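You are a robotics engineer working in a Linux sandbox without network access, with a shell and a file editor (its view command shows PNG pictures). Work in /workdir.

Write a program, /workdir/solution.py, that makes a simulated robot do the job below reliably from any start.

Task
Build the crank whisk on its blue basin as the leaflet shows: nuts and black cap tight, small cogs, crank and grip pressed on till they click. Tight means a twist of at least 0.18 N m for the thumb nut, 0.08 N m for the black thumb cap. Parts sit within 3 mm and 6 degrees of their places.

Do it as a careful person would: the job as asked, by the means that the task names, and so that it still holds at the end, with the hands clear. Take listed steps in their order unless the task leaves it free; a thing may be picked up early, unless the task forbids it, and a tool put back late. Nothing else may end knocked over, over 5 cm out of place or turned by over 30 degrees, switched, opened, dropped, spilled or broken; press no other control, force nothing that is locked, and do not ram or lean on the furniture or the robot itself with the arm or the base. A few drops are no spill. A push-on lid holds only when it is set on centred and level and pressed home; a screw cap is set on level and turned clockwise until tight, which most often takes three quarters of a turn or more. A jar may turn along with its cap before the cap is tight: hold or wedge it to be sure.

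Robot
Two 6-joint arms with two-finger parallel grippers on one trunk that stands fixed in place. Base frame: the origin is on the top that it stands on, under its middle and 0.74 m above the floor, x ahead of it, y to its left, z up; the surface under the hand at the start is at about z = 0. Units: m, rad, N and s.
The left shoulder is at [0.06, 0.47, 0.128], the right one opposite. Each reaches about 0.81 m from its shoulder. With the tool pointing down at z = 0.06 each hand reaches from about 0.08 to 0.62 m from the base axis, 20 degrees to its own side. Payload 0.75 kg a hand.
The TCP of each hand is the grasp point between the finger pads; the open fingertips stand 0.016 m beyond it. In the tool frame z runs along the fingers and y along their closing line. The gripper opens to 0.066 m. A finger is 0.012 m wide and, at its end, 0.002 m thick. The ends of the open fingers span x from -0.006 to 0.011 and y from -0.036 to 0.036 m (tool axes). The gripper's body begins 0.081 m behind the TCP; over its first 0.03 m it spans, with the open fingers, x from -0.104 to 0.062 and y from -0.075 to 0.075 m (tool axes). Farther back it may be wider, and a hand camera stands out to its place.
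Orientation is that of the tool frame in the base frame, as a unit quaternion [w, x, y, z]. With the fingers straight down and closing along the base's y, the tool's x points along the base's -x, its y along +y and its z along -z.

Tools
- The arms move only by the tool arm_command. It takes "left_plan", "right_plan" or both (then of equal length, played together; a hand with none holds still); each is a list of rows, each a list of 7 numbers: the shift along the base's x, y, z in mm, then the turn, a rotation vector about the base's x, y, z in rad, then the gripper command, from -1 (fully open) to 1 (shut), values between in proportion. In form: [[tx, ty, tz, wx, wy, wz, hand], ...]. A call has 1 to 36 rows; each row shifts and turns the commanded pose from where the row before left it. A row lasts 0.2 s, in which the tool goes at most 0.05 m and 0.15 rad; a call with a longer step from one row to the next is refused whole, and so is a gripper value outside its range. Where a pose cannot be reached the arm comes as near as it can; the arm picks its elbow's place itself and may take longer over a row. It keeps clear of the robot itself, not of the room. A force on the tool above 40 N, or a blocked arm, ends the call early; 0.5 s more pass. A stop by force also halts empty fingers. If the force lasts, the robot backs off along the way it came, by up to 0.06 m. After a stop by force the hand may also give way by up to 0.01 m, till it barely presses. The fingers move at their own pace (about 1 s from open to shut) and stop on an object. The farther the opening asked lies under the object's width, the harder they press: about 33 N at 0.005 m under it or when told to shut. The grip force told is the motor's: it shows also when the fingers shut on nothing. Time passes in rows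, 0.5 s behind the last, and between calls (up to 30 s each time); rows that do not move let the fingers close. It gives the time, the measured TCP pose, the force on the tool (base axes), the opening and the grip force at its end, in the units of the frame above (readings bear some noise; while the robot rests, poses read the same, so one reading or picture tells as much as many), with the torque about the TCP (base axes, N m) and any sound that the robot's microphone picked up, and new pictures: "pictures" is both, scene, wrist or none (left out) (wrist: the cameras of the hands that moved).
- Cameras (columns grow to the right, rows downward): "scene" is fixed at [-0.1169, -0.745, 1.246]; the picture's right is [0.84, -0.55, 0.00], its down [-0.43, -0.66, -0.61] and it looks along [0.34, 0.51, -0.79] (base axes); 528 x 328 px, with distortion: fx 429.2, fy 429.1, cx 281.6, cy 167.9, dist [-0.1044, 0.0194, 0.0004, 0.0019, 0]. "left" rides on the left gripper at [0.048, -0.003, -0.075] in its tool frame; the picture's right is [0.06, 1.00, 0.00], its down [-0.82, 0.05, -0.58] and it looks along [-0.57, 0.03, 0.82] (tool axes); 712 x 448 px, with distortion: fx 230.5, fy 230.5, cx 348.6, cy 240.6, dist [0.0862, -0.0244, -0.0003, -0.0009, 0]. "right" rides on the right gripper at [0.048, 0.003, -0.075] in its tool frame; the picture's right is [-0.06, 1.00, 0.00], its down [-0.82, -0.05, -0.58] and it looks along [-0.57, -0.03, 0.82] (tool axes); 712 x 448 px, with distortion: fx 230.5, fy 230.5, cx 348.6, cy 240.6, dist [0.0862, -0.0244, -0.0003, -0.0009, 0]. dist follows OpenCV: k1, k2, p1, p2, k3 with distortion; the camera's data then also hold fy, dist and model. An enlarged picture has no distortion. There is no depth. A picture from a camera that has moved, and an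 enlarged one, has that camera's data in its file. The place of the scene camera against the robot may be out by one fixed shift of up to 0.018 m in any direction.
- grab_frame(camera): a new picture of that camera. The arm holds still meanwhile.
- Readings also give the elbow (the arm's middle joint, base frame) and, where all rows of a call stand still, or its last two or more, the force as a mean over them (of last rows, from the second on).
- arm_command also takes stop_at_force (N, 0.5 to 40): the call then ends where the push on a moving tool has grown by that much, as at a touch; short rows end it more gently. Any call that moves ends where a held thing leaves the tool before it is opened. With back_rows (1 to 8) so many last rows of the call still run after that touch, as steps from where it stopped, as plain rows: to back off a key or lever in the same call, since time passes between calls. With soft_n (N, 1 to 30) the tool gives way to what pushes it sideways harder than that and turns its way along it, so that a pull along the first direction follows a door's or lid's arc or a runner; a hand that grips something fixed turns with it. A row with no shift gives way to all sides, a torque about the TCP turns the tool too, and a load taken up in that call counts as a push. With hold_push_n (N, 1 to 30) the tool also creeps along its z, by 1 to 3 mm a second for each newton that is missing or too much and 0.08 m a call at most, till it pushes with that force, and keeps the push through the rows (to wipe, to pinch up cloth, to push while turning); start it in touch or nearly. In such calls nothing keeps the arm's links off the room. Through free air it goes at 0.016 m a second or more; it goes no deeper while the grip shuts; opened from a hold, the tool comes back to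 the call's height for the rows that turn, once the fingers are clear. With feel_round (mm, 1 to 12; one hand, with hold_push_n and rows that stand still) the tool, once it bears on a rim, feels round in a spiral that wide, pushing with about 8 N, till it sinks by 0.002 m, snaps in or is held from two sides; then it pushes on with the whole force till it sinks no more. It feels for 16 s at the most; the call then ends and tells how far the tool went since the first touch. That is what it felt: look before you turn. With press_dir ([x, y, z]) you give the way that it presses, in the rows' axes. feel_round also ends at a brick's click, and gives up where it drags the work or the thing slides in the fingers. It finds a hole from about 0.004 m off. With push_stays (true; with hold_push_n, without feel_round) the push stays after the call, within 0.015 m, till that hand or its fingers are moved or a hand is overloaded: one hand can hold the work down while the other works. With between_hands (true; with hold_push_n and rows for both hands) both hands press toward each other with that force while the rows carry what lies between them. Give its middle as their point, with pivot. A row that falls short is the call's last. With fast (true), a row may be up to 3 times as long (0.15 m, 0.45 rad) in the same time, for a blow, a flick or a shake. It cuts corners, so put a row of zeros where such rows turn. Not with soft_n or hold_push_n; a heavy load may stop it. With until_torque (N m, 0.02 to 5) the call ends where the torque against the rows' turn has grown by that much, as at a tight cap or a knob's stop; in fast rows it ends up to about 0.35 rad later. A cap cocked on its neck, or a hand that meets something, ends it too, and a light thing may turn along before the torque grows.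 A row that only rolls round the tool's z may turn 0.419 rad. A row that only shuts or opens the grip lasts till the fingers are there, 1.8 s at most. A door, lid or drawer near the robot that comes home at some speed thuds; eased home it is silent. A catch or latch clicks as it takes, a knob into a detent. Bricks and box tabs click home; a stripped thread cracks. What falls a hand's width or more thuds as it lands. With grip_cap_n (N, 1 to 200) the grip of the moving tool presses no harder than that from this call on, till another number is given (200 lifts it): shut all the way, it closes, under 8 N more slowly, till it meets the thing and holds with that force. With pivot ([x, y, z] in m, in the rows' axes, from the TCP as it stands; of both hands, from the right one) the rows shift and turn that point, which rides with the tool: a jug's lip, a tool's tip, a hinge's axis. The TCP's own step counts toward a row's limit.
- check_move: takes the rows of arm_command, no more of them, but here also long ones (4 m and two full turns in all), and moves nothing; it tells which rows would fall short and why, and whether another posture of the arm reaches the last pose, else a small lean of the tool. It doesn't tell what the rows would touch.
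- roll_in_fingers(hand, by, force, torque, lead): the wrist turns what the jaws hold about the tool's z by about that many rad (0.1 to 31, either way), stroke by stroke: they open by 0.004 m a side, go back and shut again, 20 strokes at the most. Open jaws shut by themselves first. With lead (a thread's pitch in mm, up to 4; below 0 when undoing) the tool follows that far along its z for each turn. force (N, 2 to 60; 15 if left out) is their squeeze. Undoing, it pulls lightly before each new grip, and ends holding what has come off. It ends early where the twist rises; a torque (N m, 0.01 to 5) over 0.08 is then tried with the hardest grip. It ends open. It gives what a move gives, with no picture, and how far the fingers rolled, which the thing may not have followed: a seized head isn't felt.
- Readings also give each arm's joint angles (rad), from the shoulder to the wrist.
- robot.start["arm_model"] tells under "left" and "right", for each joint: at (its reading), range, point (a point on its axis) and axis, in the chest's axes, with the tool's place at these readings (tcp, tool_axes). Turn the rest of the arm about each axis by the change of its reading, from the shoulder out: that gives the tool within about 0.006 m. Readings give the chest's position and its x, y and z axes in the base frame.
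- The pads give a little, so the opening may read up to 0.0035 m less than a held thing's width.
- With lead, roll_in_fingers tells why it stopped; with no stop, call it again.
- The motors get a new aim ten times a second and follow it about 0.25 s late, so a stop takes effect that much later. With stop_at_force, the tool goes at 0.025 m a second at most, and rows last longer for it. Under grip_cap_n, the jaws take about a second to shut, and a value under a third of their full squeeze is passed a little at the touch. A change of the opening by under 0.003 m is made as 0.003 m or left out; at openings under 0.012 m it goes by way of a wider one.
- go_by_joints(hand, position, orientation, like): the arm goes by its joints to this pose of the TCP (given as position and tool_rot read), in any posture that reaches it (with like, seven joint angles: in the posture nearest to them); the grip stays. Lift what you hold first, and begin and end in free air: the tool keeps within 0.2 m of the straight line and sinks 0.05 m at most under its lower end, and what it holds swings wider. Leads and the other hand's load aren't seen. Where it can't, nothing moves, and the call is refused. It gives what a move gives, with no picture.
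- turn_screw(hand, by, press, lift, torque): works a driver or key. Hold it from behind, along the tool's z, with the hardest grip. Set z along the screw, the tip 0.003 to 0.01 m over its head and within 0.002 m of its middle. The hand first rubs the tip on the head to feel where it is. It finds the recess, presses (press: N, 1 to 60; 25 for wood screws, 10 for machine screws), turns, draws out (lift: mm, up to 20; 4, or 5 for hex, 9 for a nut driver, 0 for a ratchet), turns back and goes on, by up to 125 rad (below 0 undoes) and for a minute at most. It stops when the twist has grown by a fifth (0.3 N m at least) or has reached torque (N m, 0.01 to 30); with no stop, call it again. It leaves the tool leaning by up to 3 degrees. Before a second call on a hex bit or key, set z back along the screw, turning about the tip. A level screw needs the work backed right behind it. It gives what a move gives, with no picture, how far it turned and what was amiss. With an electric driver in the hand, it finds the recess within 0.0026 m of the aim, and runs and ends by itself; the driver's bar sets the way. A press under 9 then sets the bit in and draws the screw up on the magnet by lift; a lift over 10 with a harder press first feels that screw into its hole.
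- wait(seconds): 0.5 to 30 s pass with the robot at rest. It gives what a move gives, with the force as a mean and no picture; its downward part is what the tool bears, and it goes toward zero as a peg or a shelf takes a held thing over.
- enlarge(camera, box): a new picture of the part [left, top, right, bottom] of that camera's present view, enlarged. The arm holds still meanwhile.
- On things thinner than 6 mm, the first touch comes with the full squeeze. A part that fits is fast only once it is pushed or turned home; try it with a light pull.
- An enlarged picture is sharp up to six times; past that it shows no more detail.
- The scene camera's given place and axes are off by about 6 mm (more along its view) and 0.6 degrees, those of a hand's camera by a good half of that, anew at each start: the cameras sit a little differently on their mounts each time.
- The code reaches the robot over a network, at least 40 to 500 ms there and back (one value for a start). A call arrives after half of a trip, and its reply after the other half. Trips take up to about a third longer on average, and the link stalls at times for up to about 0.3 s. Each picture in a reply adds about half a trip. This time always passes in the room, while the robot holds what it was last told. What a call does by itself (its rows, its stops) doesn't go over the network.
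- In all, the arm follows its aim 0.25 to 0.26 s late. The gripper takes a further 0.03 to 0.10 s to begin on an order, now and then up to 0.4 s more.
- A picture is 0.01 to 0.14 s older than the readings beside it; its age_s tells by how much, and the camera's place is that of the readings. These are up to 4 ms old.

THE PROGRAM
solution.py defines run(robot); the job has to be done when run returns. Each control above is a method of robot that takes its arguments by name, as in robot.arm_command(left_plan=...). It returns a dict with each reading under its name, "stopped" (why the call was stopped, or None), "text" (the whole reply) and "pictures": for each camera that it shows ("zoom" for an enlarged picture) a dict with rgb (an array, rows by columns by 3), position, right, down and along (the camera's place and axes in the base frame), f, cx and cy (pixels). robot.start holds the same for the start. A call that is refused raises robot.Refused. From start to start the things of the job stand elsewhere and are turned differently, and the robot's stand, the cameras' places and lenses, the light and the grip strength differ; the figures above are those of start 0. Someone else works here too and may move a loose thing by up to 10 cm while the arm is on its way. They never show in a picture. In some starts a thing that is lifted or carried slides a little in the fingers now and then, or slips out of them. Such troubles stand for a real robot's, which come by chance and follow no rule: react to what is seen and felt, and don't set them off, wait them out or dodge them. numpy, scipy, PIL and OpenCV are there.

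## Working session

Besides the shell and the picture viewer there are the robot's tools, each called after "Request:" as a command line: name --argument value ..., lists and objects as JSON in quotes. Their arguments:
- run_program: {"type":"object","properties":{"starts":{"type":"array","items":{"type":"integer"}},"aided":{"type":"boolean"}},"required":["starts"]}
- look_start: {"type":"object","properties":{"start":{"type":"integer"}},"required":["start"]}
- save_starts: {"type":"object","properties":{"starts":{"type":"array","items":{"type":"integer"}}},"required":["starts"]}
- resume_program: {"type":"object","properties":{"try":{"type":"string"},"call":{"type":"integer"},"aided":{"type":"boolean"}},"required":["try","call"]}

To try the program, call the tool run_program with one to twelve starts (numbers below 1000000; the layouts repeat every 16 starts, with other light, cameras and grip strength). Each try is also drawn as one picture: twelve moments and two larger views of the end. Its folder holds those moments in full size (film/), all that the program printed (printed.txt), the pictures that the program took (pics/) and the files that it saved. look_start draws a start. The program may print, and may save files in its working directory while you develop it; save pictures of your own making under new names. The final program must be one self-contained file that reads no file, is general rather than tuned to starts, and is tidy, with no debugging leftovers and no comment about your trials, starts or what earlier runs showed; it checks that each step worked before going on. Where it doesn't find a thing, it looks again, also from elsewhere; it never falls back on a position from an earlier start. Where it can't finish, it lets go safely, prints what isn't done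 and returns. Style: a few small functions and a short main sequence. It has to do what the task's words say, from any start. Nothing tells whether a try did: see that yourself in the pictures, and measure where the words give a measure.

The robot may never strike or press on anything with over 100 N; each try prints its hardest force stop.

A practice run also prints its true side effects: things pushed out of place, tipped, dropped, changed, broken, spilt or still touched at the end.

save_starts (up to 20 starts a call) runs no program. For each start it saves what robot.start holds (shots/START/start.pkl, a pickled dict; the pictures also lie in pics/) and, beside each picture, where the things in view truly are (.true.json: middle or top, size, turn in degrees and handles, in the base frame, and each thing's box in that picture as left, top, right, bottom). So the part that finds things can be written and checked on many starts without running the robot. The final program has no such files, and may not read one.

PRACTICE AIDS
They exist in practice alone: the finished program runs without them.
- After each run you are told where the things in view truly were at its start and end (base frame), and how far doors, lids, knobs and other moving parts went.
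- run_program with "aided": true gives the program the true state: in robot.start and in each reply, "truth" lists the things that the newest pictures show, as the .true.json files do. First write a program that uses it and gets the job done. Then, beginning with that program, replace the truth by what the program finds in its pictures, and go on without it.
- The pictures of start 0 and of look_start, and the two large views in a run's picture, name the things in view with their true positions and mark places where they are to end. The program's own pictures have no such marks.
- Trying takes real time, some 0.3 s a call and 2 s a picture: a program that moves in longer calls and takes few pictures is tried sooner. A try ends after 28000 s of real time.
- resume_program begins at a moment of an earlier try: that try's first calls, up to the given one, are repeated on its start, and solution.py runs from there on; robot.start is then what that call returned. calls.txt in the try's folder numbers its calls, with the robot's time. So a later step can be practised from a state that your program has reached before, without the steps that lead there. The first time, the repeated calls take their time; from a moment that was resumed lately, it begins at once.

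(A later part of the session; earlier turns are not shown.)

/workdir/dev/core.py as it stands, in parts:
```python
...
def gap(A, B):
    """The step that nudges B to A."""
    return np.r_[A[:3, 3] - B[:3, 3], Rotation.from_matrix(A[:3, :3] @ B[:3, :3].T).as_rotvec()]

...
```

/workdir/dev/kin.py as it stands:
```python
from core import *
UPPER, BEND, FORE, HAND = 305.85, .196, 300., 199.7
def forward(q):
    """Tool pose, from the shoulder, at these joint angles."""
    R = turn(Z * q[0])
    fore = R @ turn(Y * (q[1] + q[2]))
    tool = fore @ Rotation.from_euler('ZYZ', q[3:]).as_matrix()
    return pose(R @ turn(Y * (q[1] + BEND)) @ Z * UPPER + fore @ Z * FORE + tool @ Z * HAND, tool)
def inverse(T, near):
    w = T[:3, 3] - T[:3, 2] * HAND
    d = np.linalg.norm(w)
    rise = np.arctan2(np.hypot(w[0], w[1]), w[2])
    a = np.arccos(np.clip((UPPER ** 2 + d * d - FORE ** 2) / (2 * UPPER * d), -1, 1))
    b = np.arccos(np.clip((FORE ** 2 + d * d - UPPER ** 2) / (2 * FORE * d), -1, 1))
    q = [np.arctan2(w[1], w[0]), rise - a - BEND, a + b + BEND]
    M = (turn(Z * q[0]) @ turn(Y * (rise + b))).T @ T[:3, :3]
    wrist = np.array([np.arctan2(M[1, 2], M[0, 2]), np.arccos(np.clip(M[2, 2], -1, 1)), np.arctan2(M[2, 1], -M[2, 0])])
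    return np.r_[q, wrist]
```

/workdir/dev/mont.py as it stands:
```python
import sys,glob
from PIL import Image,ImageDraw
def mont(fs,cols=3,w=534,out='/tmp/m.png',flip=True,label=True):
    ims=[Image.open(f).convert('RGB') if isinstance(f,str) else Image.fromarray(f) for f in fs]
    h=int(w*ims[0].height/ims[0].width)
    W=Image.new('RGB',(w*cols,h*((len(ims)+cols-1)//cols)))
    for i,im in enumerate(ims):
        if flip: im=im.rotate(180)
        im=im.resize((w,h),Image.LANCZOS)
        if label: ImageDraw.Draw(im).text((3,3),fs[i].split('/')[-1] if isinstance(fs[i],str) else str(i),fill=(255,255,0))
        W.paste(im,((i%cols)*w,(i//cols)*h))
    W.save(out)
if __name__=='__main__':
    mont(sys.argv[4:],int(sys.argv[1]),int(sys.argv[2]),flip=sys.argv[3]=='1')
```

View /workdir/start0/pics/000_scene.png

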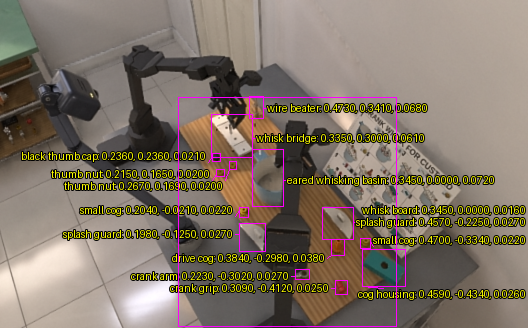

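```bash
cd /workdir/runs/007_start0; python ../../dev/mont.py 3 600 1 g0_basin_0.png g0_basin_0.6.png g1_bridge_0.png g2_beater_0.png g2_beater_0.6.png g4_guard_0.6.png g5_guard_0.png g5_guard_0.6.png g6_cog_0.6.png; cp /tmp/m.png /tmp/m1.png; python ../../dev/mont.py 3 600 1 g6_cog_0.png g7_housing_0.png g7_housing_0.6.png g8_cog_0.6.png g9_nut_0.6.png g12_arm_0.png g13_cap_0.6.png g14_grip_0.png g10_cog_0.png; cp /tmp/m.png /tmp/m2.png; cd ../005_start2; python ../../dev/mont.py 3 600 1 L?.png; cp /tmp/m.png /tmp/m3.png
```

```text
(no output)
```

View /tmp/m1.png

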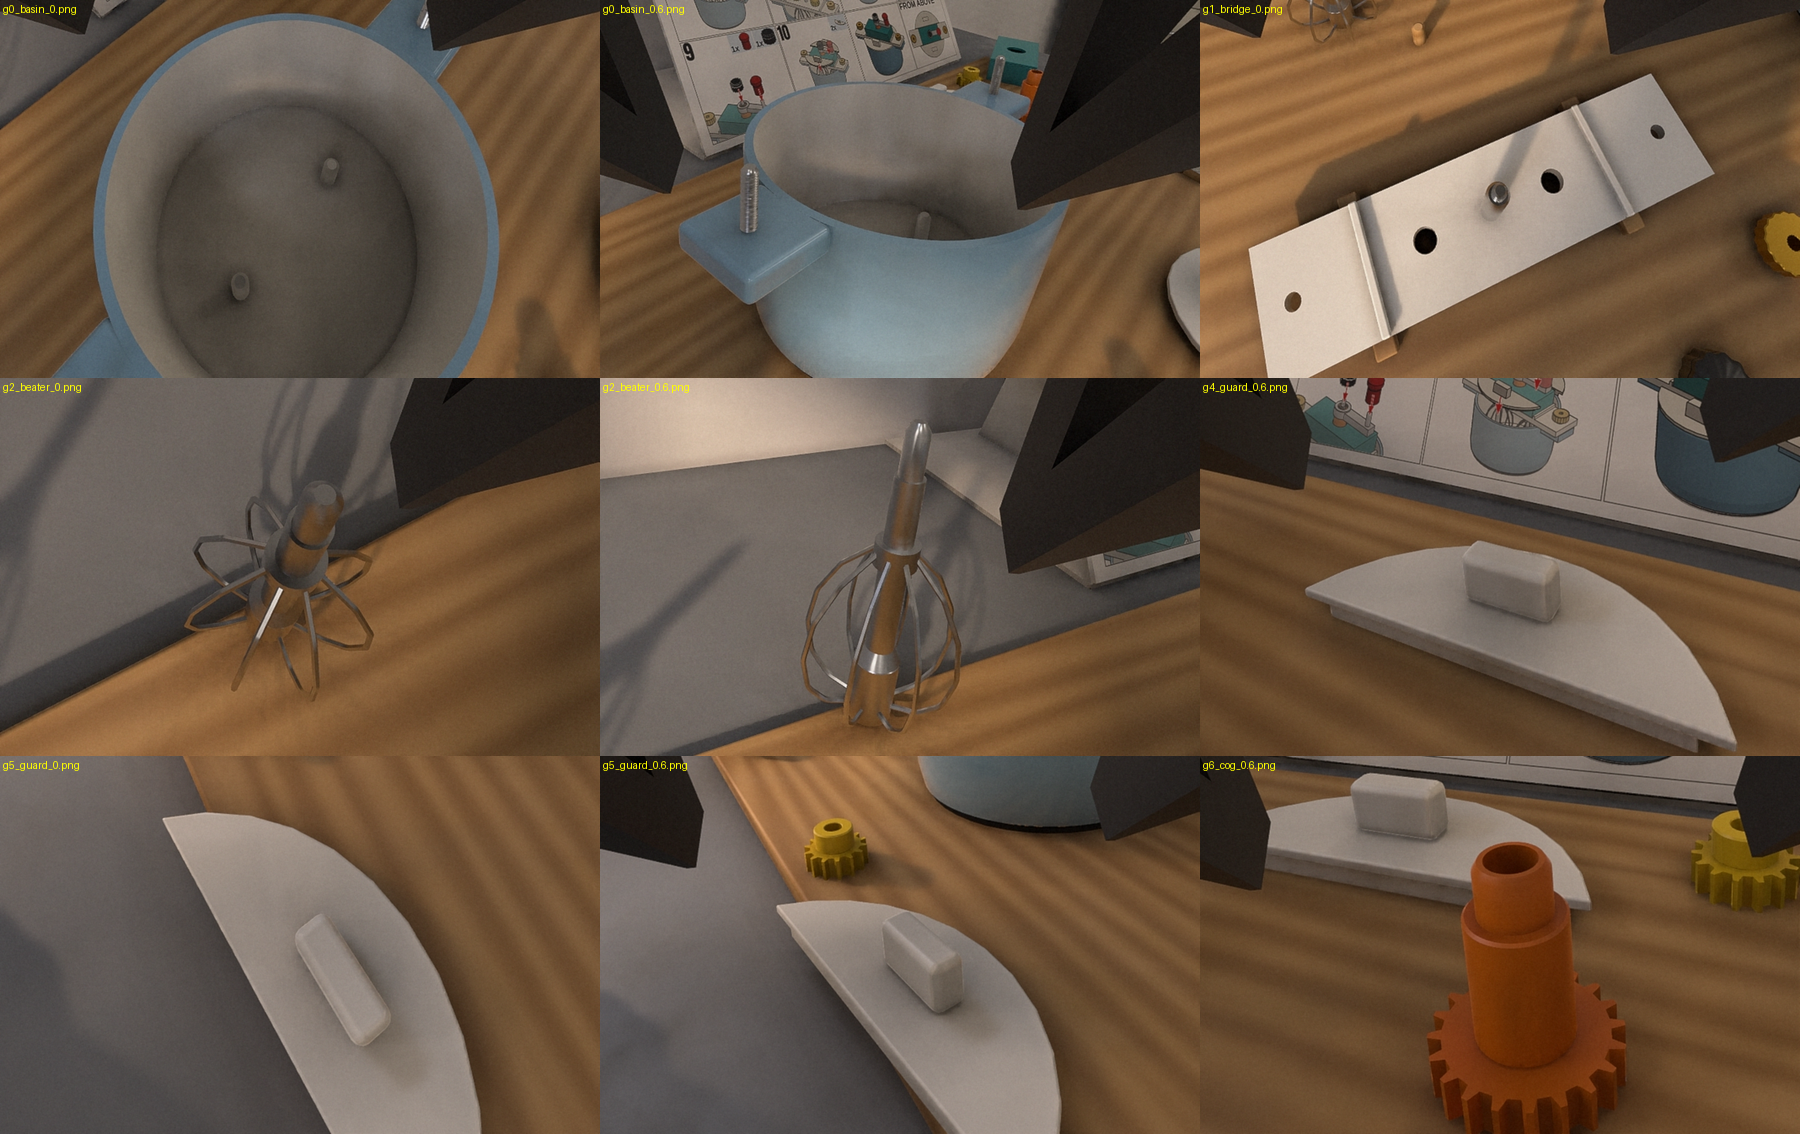

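View /tmp/m2.png

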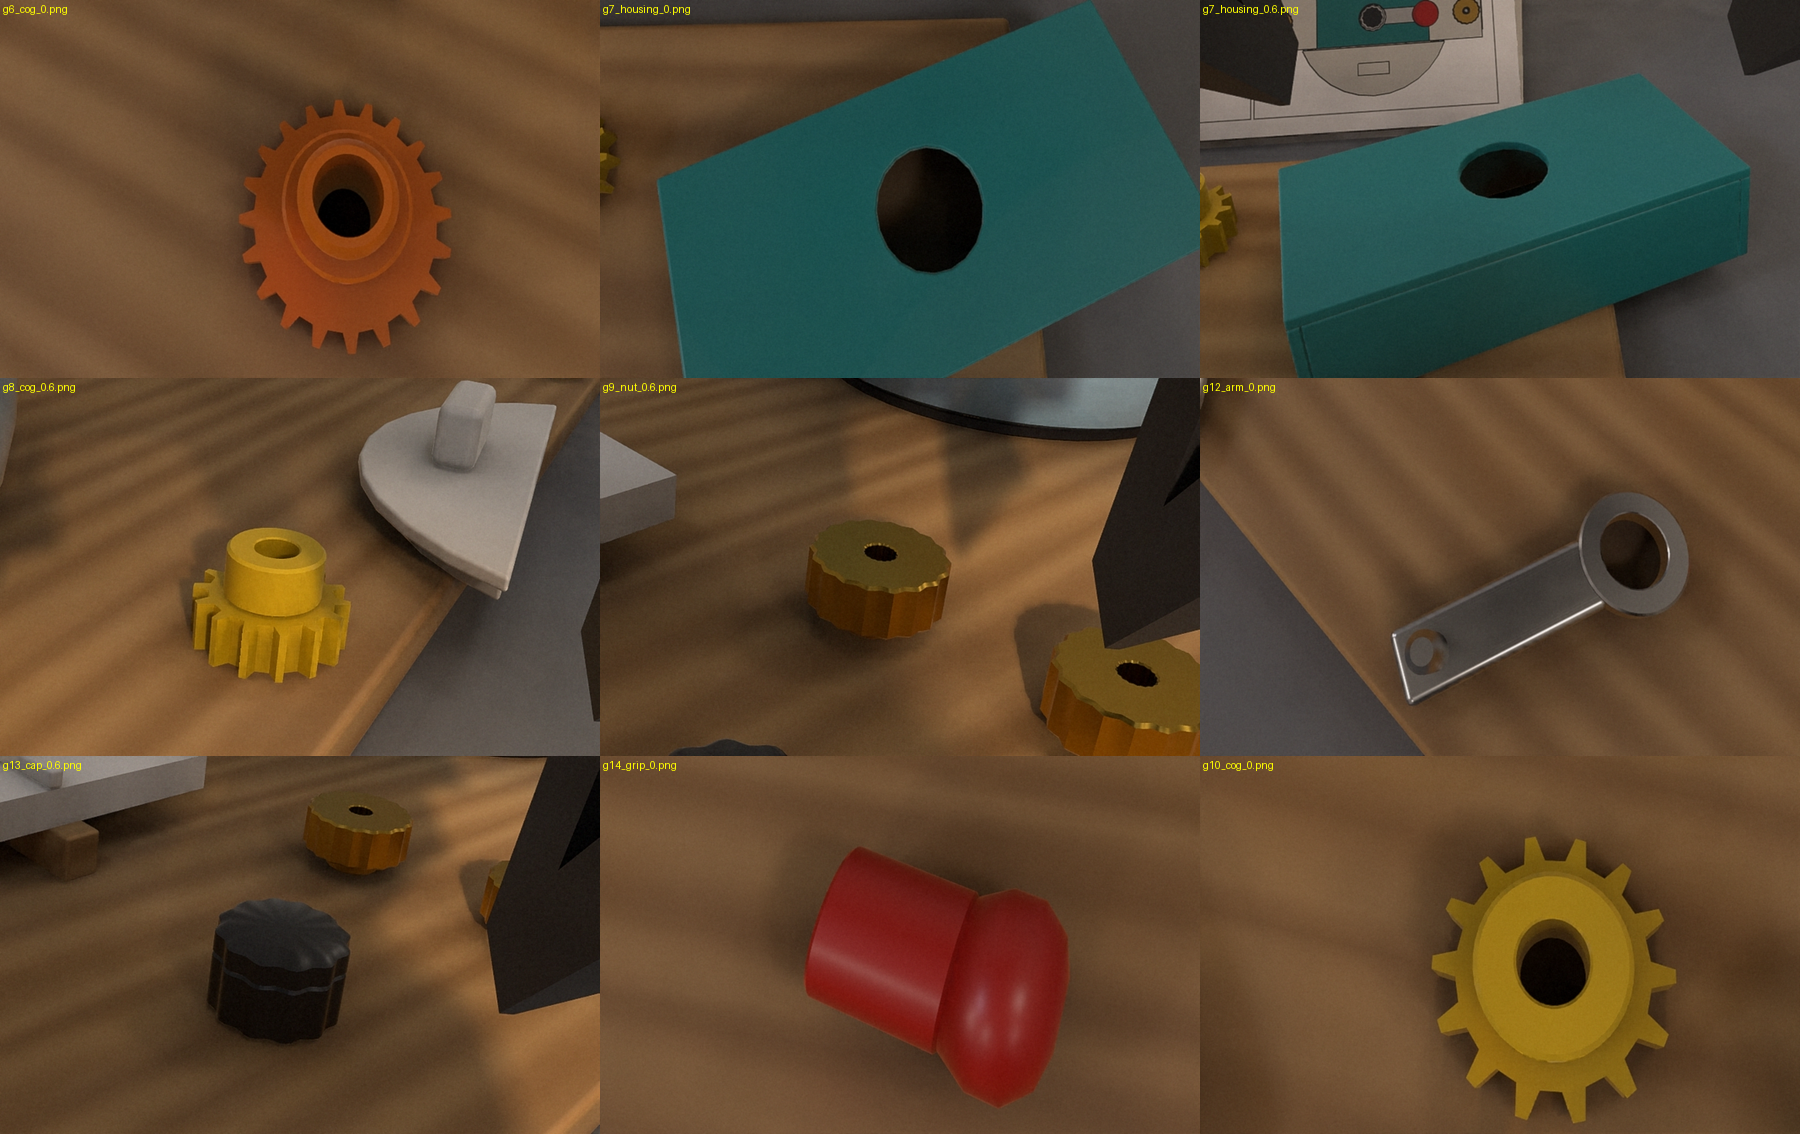

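View /tmp/m3.png

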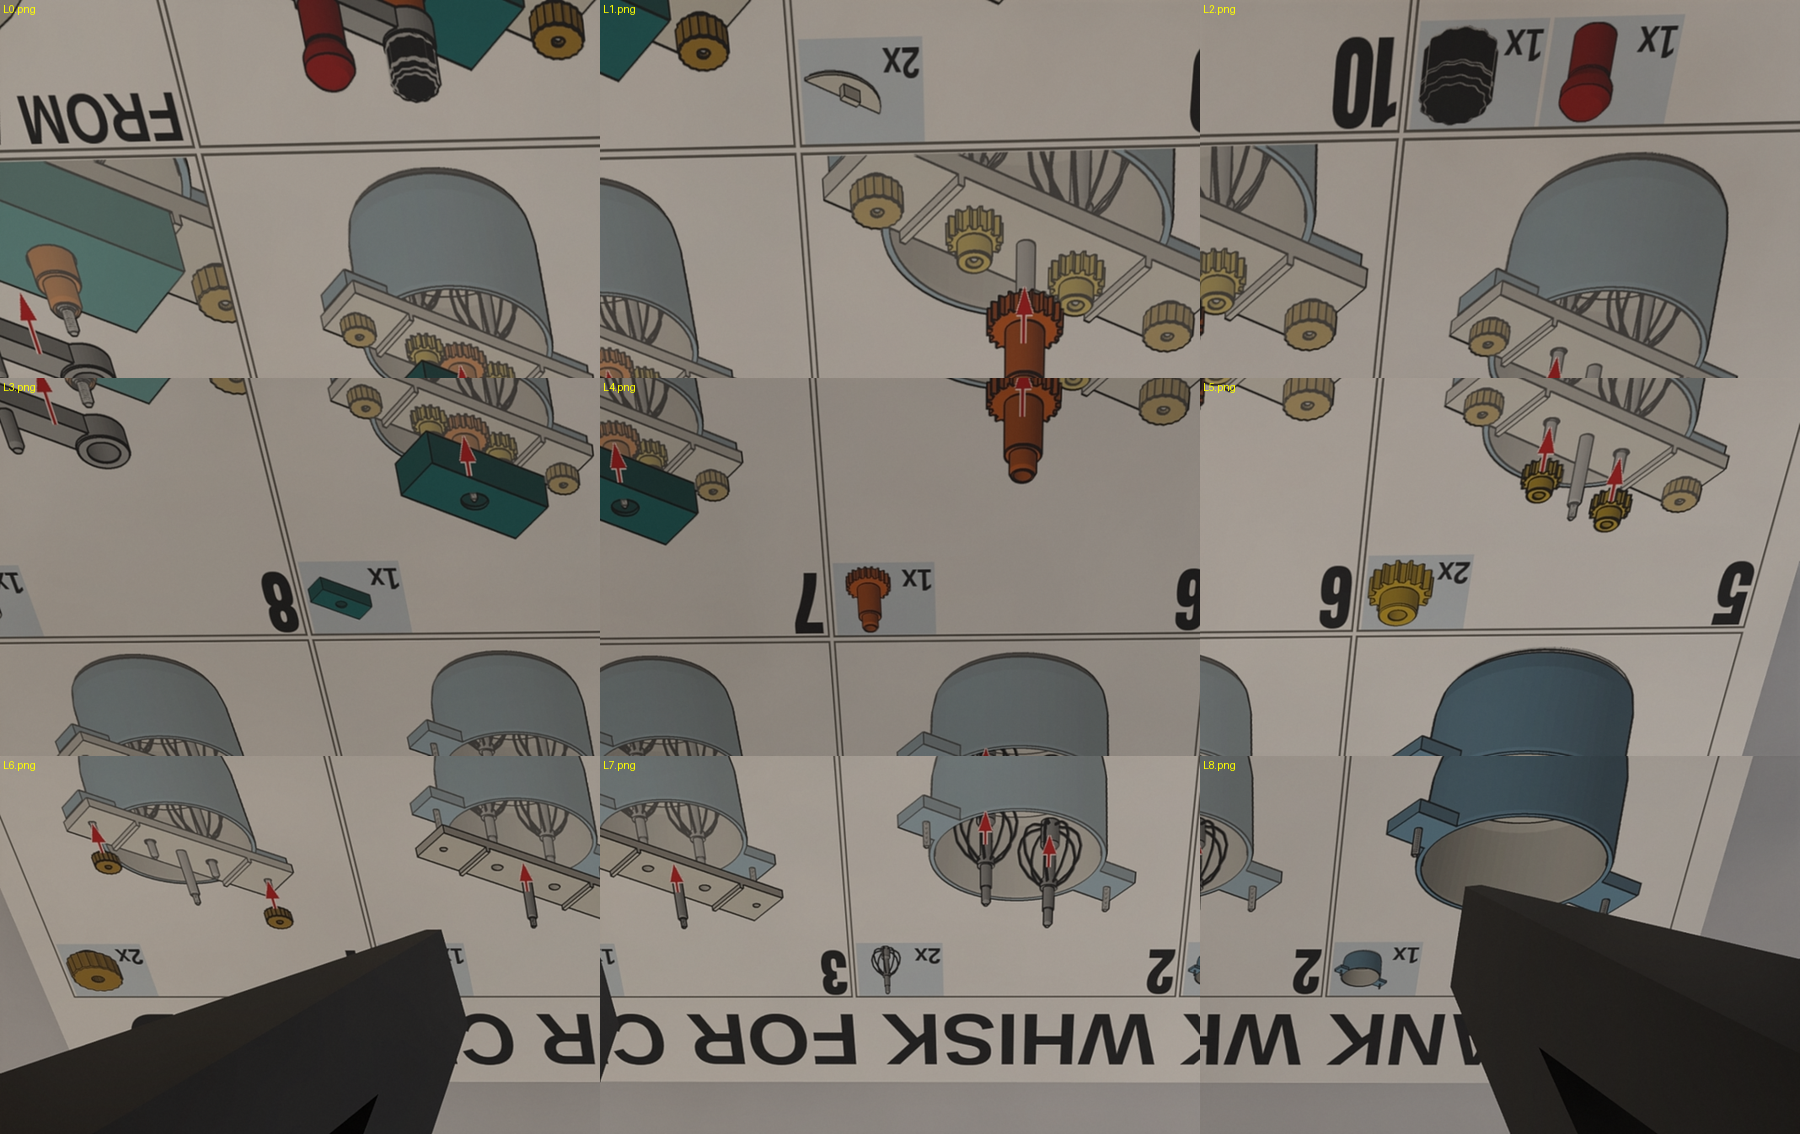

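```bash
cd /workdir/dev; cat > /tmp/a.py <<'E'
import sys; sys.path.insert(0,'/workdir/dev')
from kin import *
import pickle,json,glob
np.set_printoptions(precision=2,suppress=True,linewidth=200)
def jac(q): 
    T=forward(q); return np.stack([gap(forward(q+e*1e-5),T)*1e5 for e in np.eye(6)],1)
for st in (6,11):
    L=pickle.load(open(f'/workdir/runs/009_start{st}/log.pkl','rb'))
    E=np.array([(l[1]-l[2])*1000 for l in L]); tau=np.array([jac(l[2]).T@np.r_[np.array(l[4])/1000,l[5]] for l in L])
    for j in range(6):
        A=np.c_[tau[:,j],np.ones(len(E))]; x=np.linalg.lstsq(A,E[:,j],rcond=None)[0]
        print(st,j,'slope mrad/Nm',x,'res',(E[:,j]-A@x).std().round(2),'E range',E[:,j].min().round(1),E[:,j].max().round(1),'tau',tau[:,j].min().round(2),tau[:,j].max().round(2))
print(L[3][6])
for s in range(16):
    d=pickle.load(open(f'/workdir/shots/{s}/start.pkl','rb')) if 0 else None
    t=json.load(open(glob.glob(f'/workdir/shots/{s}/pics/*scene*.true.json')[0]))
    t=t if isinstance(t,list) else t[list(t)[0]]
    if s==0: print(t[:2] if isinstance(t,list) else t)
E
python /tmp/a.py; ls /workdir/shots/0 /workdir/shots/0/pics
```

```text
6 0 slope mrad/Nm [-1.   -3.44] res 1.62 E range -8.9 0.4 tau -1.21 0.75
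6 1 slope mrad/Nm [-2.69 -3.13] res 9.0 E range -27.3 21.3 tau -2.15 2.65
6 2 slope mrad/Nm [-1.37  7.92] res 3.32 E range -5.2 29.7 tau -5.72 6.24
6 3 slope mrad/Nm [-4.09  9.91] res 3.86 E range 2.8 30.9 tau -0.32 0.36
6 4 slope mrad/Nm [  0.39 -24.36] res 3.54 E range -41.5 -15.6 tau -3.6 3.33
6 5 slope mrad/Nm [ 20.11 -10.06] res 3.98 E range -26.4 1.0 tau -0.12 0.11
11 0 slope mrad/Nm [-0.36 -1.85] res 2.4 E range -10.0 2.3 tau -0.85 0.88
11 1 slope mrad/Nm [-1.  -4.4] res 8.42 E range -24.4 12.5 tau -1.89 2.13
11 2 slope mrad/Nm [-1.   11.55] res 3.17 E range -3.6 23.0 tau -5.1 5.31
11 3 slope mrad/Nm [-5.19  8.09] res 3.72 E range 0.2 28.1 tau -0.27 0.32
11 4 slope mrad/Nm [  0.56 -24.28] res 2.86 E range -34.9 -17.3 tau -3.11 2.86
11 5 slope mrad/Nm [-14.04  -6.01] res 5.04 E range -22.5 6.3 tau -0.08 0.1
t: 6.3
left_position: [0.3461, 0.1439, 0.1957]
left_tool_rot: [0.12, 0.411, 0.902, -0.058]
left_force: [4.2, -6.2, -0.9]
left_mean force: [4.58, -6.3, -0.81]
left_wrist_torque: [-0.07, -0.07, 0.02]
left_width: 0.066
left_grasp_force: 0.1
left_joint angles: [0.848, 0.079, 0.0, 1.606, 0.007, 1.19, -0.01]
left_elbow: [0.115, 0.4081, 0.4221]
right_position: [0.3342, -0.1171, 0.2517]
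right_tool_rot: [-0.003, -0.002, 1.0, -0.004]
right_force: [2.9, 4.6, 2.9]
right_mean force: [3.09, 3.95, 3.77]
right_wrist_torque: [-0.18, 0.21, 0.0]
right_width: 0.066
right_grasp_force: 0.1
right_joint angles: [0.911, 0.335, 0.0, 1.033, -0.002, 1.782, 0.906]
right_elbow: [0.1551, -0.3479, 0.3919]
left joints allow a turn about the tool's z of: [2.967, -2.967]
chest position: [-0.0, -0.0001, 0.128]
chest axes: [[1.0, 0.0, 0.0], [0.0, 1.0, 0.0], [0.0, 0.0, 1.0]]
0.0
/workdir/shots/0:
pics
start.pkl

/workdir/shots/0/pics:
000_left.json
000_left.png
000_left.true.json
000_right.json
000_right.png
000_right.true.json
000_scene.json
000_scene.png
000_scene.true.json
```

```bash
cd /workdir/dev; cat > /tmp/a.py <<'E'
import pickle,json,glob,numpy as np
np.set_printoptions(precision=1,suppress=True,linewidth=200)
d=pickle.load(open('/workdir/shots/3/start.pkl','rb'))
for k,v in d.items():
    if k=='pictures':
        print({a:b for a,b in v['left'].items() if a!='rgb'})
    elif k!='text': print(k,str(v)[:900])
for s in range(16):
    t=json.load(open(f'/workdir/shots/{s}/pics/000_scene.true.json'))
    if s==0: print(str(t)[:700])
    t=t['things'] if isinstance(t,dict) else t
    g=lambda n:[np.array(x.get('centre',x.get('middle')))*1000 for x in t if n in x['name']]
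    b=g('basin')[0]
    print(s,b,[x-b for x in g('leaf')+g('bridge')+g('board')],[x.get('yaw') for x in t if 'leaf' in x['name'] or 'basin' in x['name']])
E
python /tmp/a.py
```

```text
stopped None
t 0.0
left_position [0.3002, 0.4705, 0.3257]
left_tool_rot [-0.004, 0.001, 1.0, 0.0]
left_force [-0.1, -0.3, 0.0]
left_wrist_torque [-0.01, -0.01, 0.01]
left_width 0.066
left_grasp_force 0.1
left_joint angles [-0.002, -0.335, 0.0, 1.587, 0.0, 1.901, -0.005]
left_elbow [0.0171, 0.4698, 0.431]
right_position [0.2662, -0.3232, 0.3386]
right_tool_rot [-0.003, 0.0, 1.0, -0.002]
right_force [0.8, -0.4, -0.8]
right_wrist_torque [-0.02, 0.02, -0.01]
right_width 0.066
right_grasp_force 0.1
right_joint angles [0.62, -0.283, 0.0, 1.494, 0.0, 1.937, 0.618]
right_elbow [0.0389, -0.485, 0.4331]
chest position [0.0, 0.0, 0.1281]
chest axes [[1.0, 0.0004, 0.0], [-0.0004, 1.0, 0.0], [0.0, 0.0, 1.0]]
{'position': array([0.3, 0.5, 0.4]), 'right': array([-0.1,  1. ,  0. ]), 'down': array([0.8, 0. , 0.6]), 'along': array([ 0.6,  0. , -0.8]), 'f': 230.5, 'cx': 348.6, 'cy': 240.6, 'fy': 230.5, 'dist': array([ 0.1, -0. , -0. , -0. ,  0. ]), 'model': 'radial', 'age_s': 0.049}
arm_model {'left': {'at': [-0.00157, -0.33563, 0.0, 1.58581, 0.00035, 1.90066, -0.00436], 'range': [[-3.05433, 3.05433], [-1.81514, 1.22173], [0.0, 0.0], [0.03491, 3.10669], [-3.05433, 3.05433], [-1.8326, 2.19911], [-3.05433, 3.05433]], 'point': [[0.06, 0.47, -0.048], [0.06, 0.47, 0.0], [0.06, 0.47, 0.0], [0.0174, 0.4699, 0.3029], [0.2072, 0.4702, 0.3659], [0.3021, 0.4704, 0.3974], [0.3012, 0.4703, 0.2927]], 'axis': [[0.0, 0.0, -1.0], [-0.0015, 1.0, 0.0], [0.0, 0.0, 0.0], [-0.0015, 1.0, 0.0], [-0.9491, -0.0014, -0.3151], [-0.0014, 1.0, -0.0003], [0.0094, 0.0003, 1.0]], 'slides': [False, False, False, False, False, False, False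], 'tcp': [0.3003, 0.4703, 0.1977], 'tool_axes': [[-1.0, 0.0023, 0.0086], [0.0023, 1.0, -0.0004], [-0.0086, -0.0003, -1.0]]}, 'right': {'at': [0.61872, -0.28239, 0.0, 1.49435, 0.00035, 1.93749, 0.6175], 'range': [[-3.05433, 3.05433], [-1.81514, 1.22173], [0.0, 0.0], [0.03491,
{'time_s': 0.0, 'things': [{'name': 'eared whisking basin', 'centre': [0.345, 0.0, 0.072], 'size': [0.226, 0.156, 0.12], 'yaw': -90.0, 'tilt': 0, 'foot_top_z': [0.012, 0.132], 'box': [252, 149, 283, 206]}, {'name': 'whisk bridge', 'centre': [0.335, 0.3, 0.061], 'size': [0.224, 0.056, 0.074], 'yaw': -90.0, 'tilt': 0, 'foot_top_z': [0.024, 0.098], 'box': [211, 114, 252, 157]}, {'name': 'wire beater', 'centre': [0.504, 0.146, 0.068], 'size': [0.056, 0.056, 0.112], 'yaw': 80.0, 'tilt': 0, 'foot_top_z': [0.012, 0.124]}, {'name': 'wire beater', 'centre': [0.473, 0.341, 0.068], 'size': [0.056, 0.056, 0.112], 'yaw': 51.0, 'tilt': 0, 'foot_top_z': [0.012, 0.124], 'box': [249, 96, 263, 118]}, {'name':
0 [345.   0.  72.] [array([-10., 300., -11.]), array([  0.,   0., -56.])] [-90.0]
1 [345.   0.  72.] [array([-10., 300., -11.]), array([  0.,   0., -56.])] [-90.0]
2 [345.  50.  72.] [array([-10., 300., -11.]), array([  0.,   0., -56.])] [-90.0]
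3 [345.   0.  72.] [array([ 280., -270.,   61.]), array([-10., 300., -11.])] [-90.0, -90.0]
4 [345.   0.  72.] [array([-10., 300., -11.]), array([  0.,   0., -56.])] [-90.0]
5 [345.   0.  72.] [array([-10., 300., -11.]), array([  0.,   0., -56.])] [-90.0]
6 [345.   0.  72.] [array([-10., 300., -11.]), array([  0.,   0., -56.])] [-90.0]
7 [345. -50.  72.] [array([-10., 300., -11.]), array([  0.,   0., -56.])] [-90.0]
8 [345.   0.  72.] [array([-10., 300., -11.]), array([  0.,   0., -56.])] [-90.0]
9 [347. -13.  72.] [array([-11., 299., -11.]), array([  0.,   0., -56.])] [-90.0]
10 [345.   0.  72.] [array([-10., 300., -11.]), array([  0.,   0., -56.])] [-90.0]
11 [345.   0.  72.] [array([-10., 300., -11.]), array([  0.,   0., -56.])] [-90.0]
12 [345. -50.  72.] [array([ 285., -286.,   61.]), array([-10., 300., -11.]), array([  0.,   0., -56.])] [-90.0, -89.0]
13 [345. -50.  72.] [array([-10., 300., -11.]), array([  0.,   0., -56.])] [-90.0]
14 [344.  -4.  72.] [array([-11., 300., -11.]), array([  0.,   0., -56.])] [-90.0]
15 [340.  -4.  72.] [array([ -6., 300., -11.]), array([  0.,   0., -56.])] [-91.0]
```

```bash
cd /workdir/dev; cat > /tmp/a.py <<'E'
import pickle,json,glob,numpy as np
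np.set_printoptions(precision=0,suppress=True,linewidth=250)
for s in range(16):
    T={}
    for f in glob.glob(f'/workdir/shots/{s}/pics/*.true.json'):
        for x in json.load(open(f))['things']: T[x['name'],tuple(x['centre'])]=x
    d=pickle.load(open(f'/workdir/shots/{s}/start.pkl','rb'))
    sh={'eared whisking basin':'BAS','whisk bridge':'br','wire beater':'bt','splash guard':'gd','drive cog':'dc','cog housing':'ho','small cog':'sc','thumb nut':'nt','crank arm':'ca','black thumb cap':'cp','crank grip':'gr','whisk board':'BO'}
    print(s,' '.join(f"{sh.get(n,'LEAF')}{int(c[0]*1000)},{int(c[1]*1000)}"+(f"t{x['tilt']}" if x.get('tilt',0)>3 else '') for (n,c),x in sorted(T.items()) if 'board' not in n and 'bridge' not in n),'|',np.array(d['left_position'])*1000,np.array(d['right_position'])*1000,d['pictures']['scene']['position']*1000)
E
python /tmp/a.py
```

```text
0 cp236,236 ho459,-434 ca223,-302 gr309,-412t85 dc384,-298 BAS345,0 sc204,-21 sc470,-334 gd198,-125 gd457,-225 nt215,165 nt267,169 bt473,341 bt504,146 | [261. 128. 299.] [ 330. -131.  252.] [-117. -745. 1246.]
1 cp250,423 ho455,-390 ca281,-349 gr290,-425t85 dc221,-240 BAS345,0 sc168,69t37 sc200,20 gd367,-225 gd457,-225 nt214,146 nt409,164 bt422,367 bt480,186 | [268. 111. 295.] [ 317. -158.  292.] [-194. -908. 1081.]
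2 cp410,389 ho414,-330 ca162,-112t27 gr232,-365t85 dc263,-429t25 BAS345,50 sc218,11 sc326,-343 gd264,-215 gd457,-175 nt166,249 nt259,438 bt470,219 bt492,338 | [312. 168. 254.] [282. -67. 287.] [-200. -634.  790.]
3 cp215,386 ho443,-435 ca349,-433 gr289,-349t85 dc273,-480t24 BAS345,0 sc184,-241 sc231,-121 gd367,-225 gd457,-225 nt183,-51 nt417,356 LEAF625,-270 bt60,279t98 bt468,190 | [300. 470. 326.] [ 266. -323.  339.] [-164.  420. 1021.]
4 cp233,55 ho441,-474t15 ca321,-319 gr228,-334t85 dc338,-237 BAS345,0 sc192,-17 sc395,-158 gd191,-214 gd426,-268 nt273,249 nt310,-145 bt480,208 bt487,342 | [282.  68. 277.] [ 306. -180.  254.] [ 125. -869.  677.]
5 cp533,277t85 ho284,-431 ca192,-246 gr198,-129t85 dc274,-279 BAS345,0 sc203,77 sc453,-474 gd378,-252 gd457,-225 nt184,136 nt184,327 bt469,394 bt488,65 | [269. 111. 298.] [ 324. -145.  252.] [ -600. -1027.  1329.]
6 cp209,429 ho359,-394 ca200,-218 gr293,-279t85 dc403,-484t20 BAS345,0 sc232,15 sc491,-378 gd346,-253 gd457,-225 nt192,82 nt425,210 bt417,390 bt502,123 | [285.  58. 283.] [ 314. -164.  274.] [ -334. -1090.  1432.]
7 cp403,328 ho455,-440 ca304,-321 gr313,-419t83 dc189,-209 BAS345,-50 sc169,-317t37 sc299,-197 gd240,-514t15 gd426,-304 nt220,367 nt519,250t56 bt184,149 bt478,159 | [336. 115. 274.] [ 313. -166.  253.] [-342.  497.  651.]
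8 cp185,286 ho462,-474t9 ca372,-413 gr291,-433t85 dc293,-158 BAS345,0 sc154,-219t90 sc207,-263 gd367,-225 gd464,-265 nt183,371 nt216,232 bt445,377 bt493,21 | [303. 184. 254.] [ 336. -111.  252.] [-208. -531.  960.]
9 cp187,272 ho333,-445 ca210,-239 gr231,-157t85 dc279,-332 BAS347,-13 sc234,-44 sc483,-396 gd375,-283 gd459,-238 nt167,-35t90 nt233,408 bt478,277 bt480,149 | [343.  89. 251.] [ 326. -263.  254.] [  57. -622.  925.]
10 cp234,397 ho253,-241 ca407,-447 gr315,-375t83 dc197,-171 BAS345,0 sc220,-356 sc431,-349 gd367,-225 gd457,-225 nt189,32 nt202,286 bt488,139 bt601,281t98 | [338. 109. 252.] [ 317. -156.  253.] [  29. -512.  939.]
11 cp314,158 ho303,-390 ca183,-240 gr397,-415t85 dc239,-160 BAS345,0 sc191,-24 sc239,-15 gd367,-225 gd457,-225 nt193,188 nt223,77 bt419,278 bt508,133 | [340. 100. 252.] [ 334. -117.  252.] [-217. -665.  685.]
12 cp256,356 ho311,-497 ca322,-408 gr169,-206t55 dc301,-352 BAS345,-50 sc217,-93 gd367,-275 gd457,-275 nt154,-3t90 nt452,263 LEAF630,-336 bt260,144 bt440,150 | [290.  25. 251.] [ 418. -365.  254.] [ -404. -1015.   875.]
13 cp216,-50 ho448,-402 ca347,-488 gr516,-562t85 dc199,-289 BAS345,-50 sc184,-100 sc254,-524 gd367,-275 gd457,-275 nt196,151 nt202,242 bt458,205 bt480,33 | [289.  26. 252.] [ 380. -308.  254.] [ -614. -1185.  1305.]
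14 cp265,137 ho444,-417 ca218,-341 gr339,-362t85 dc183,-98 BAS344,-4 sc151,149t108 sc216,-482t90 gd366,-229 gd456,-229 nt163,337t90 nt186,213 bt422,273 bt611,27t98 | [299. 190. 302.] [ 336. -111.  252.] [-468. -972. 1410.]
15 cp247,409 ho418,-378 ca282,-186 gr382,-540t85 dc280,-353 BAS340,-4 sc163,-81t44 sc184,-249 gd359,-229 gd449,-230 nt198,80 nt429,361 bt468,267 bt500,142 | [308. 175. 254.] [ 319. -154.  253.] [-453.  704. 1546.]
```

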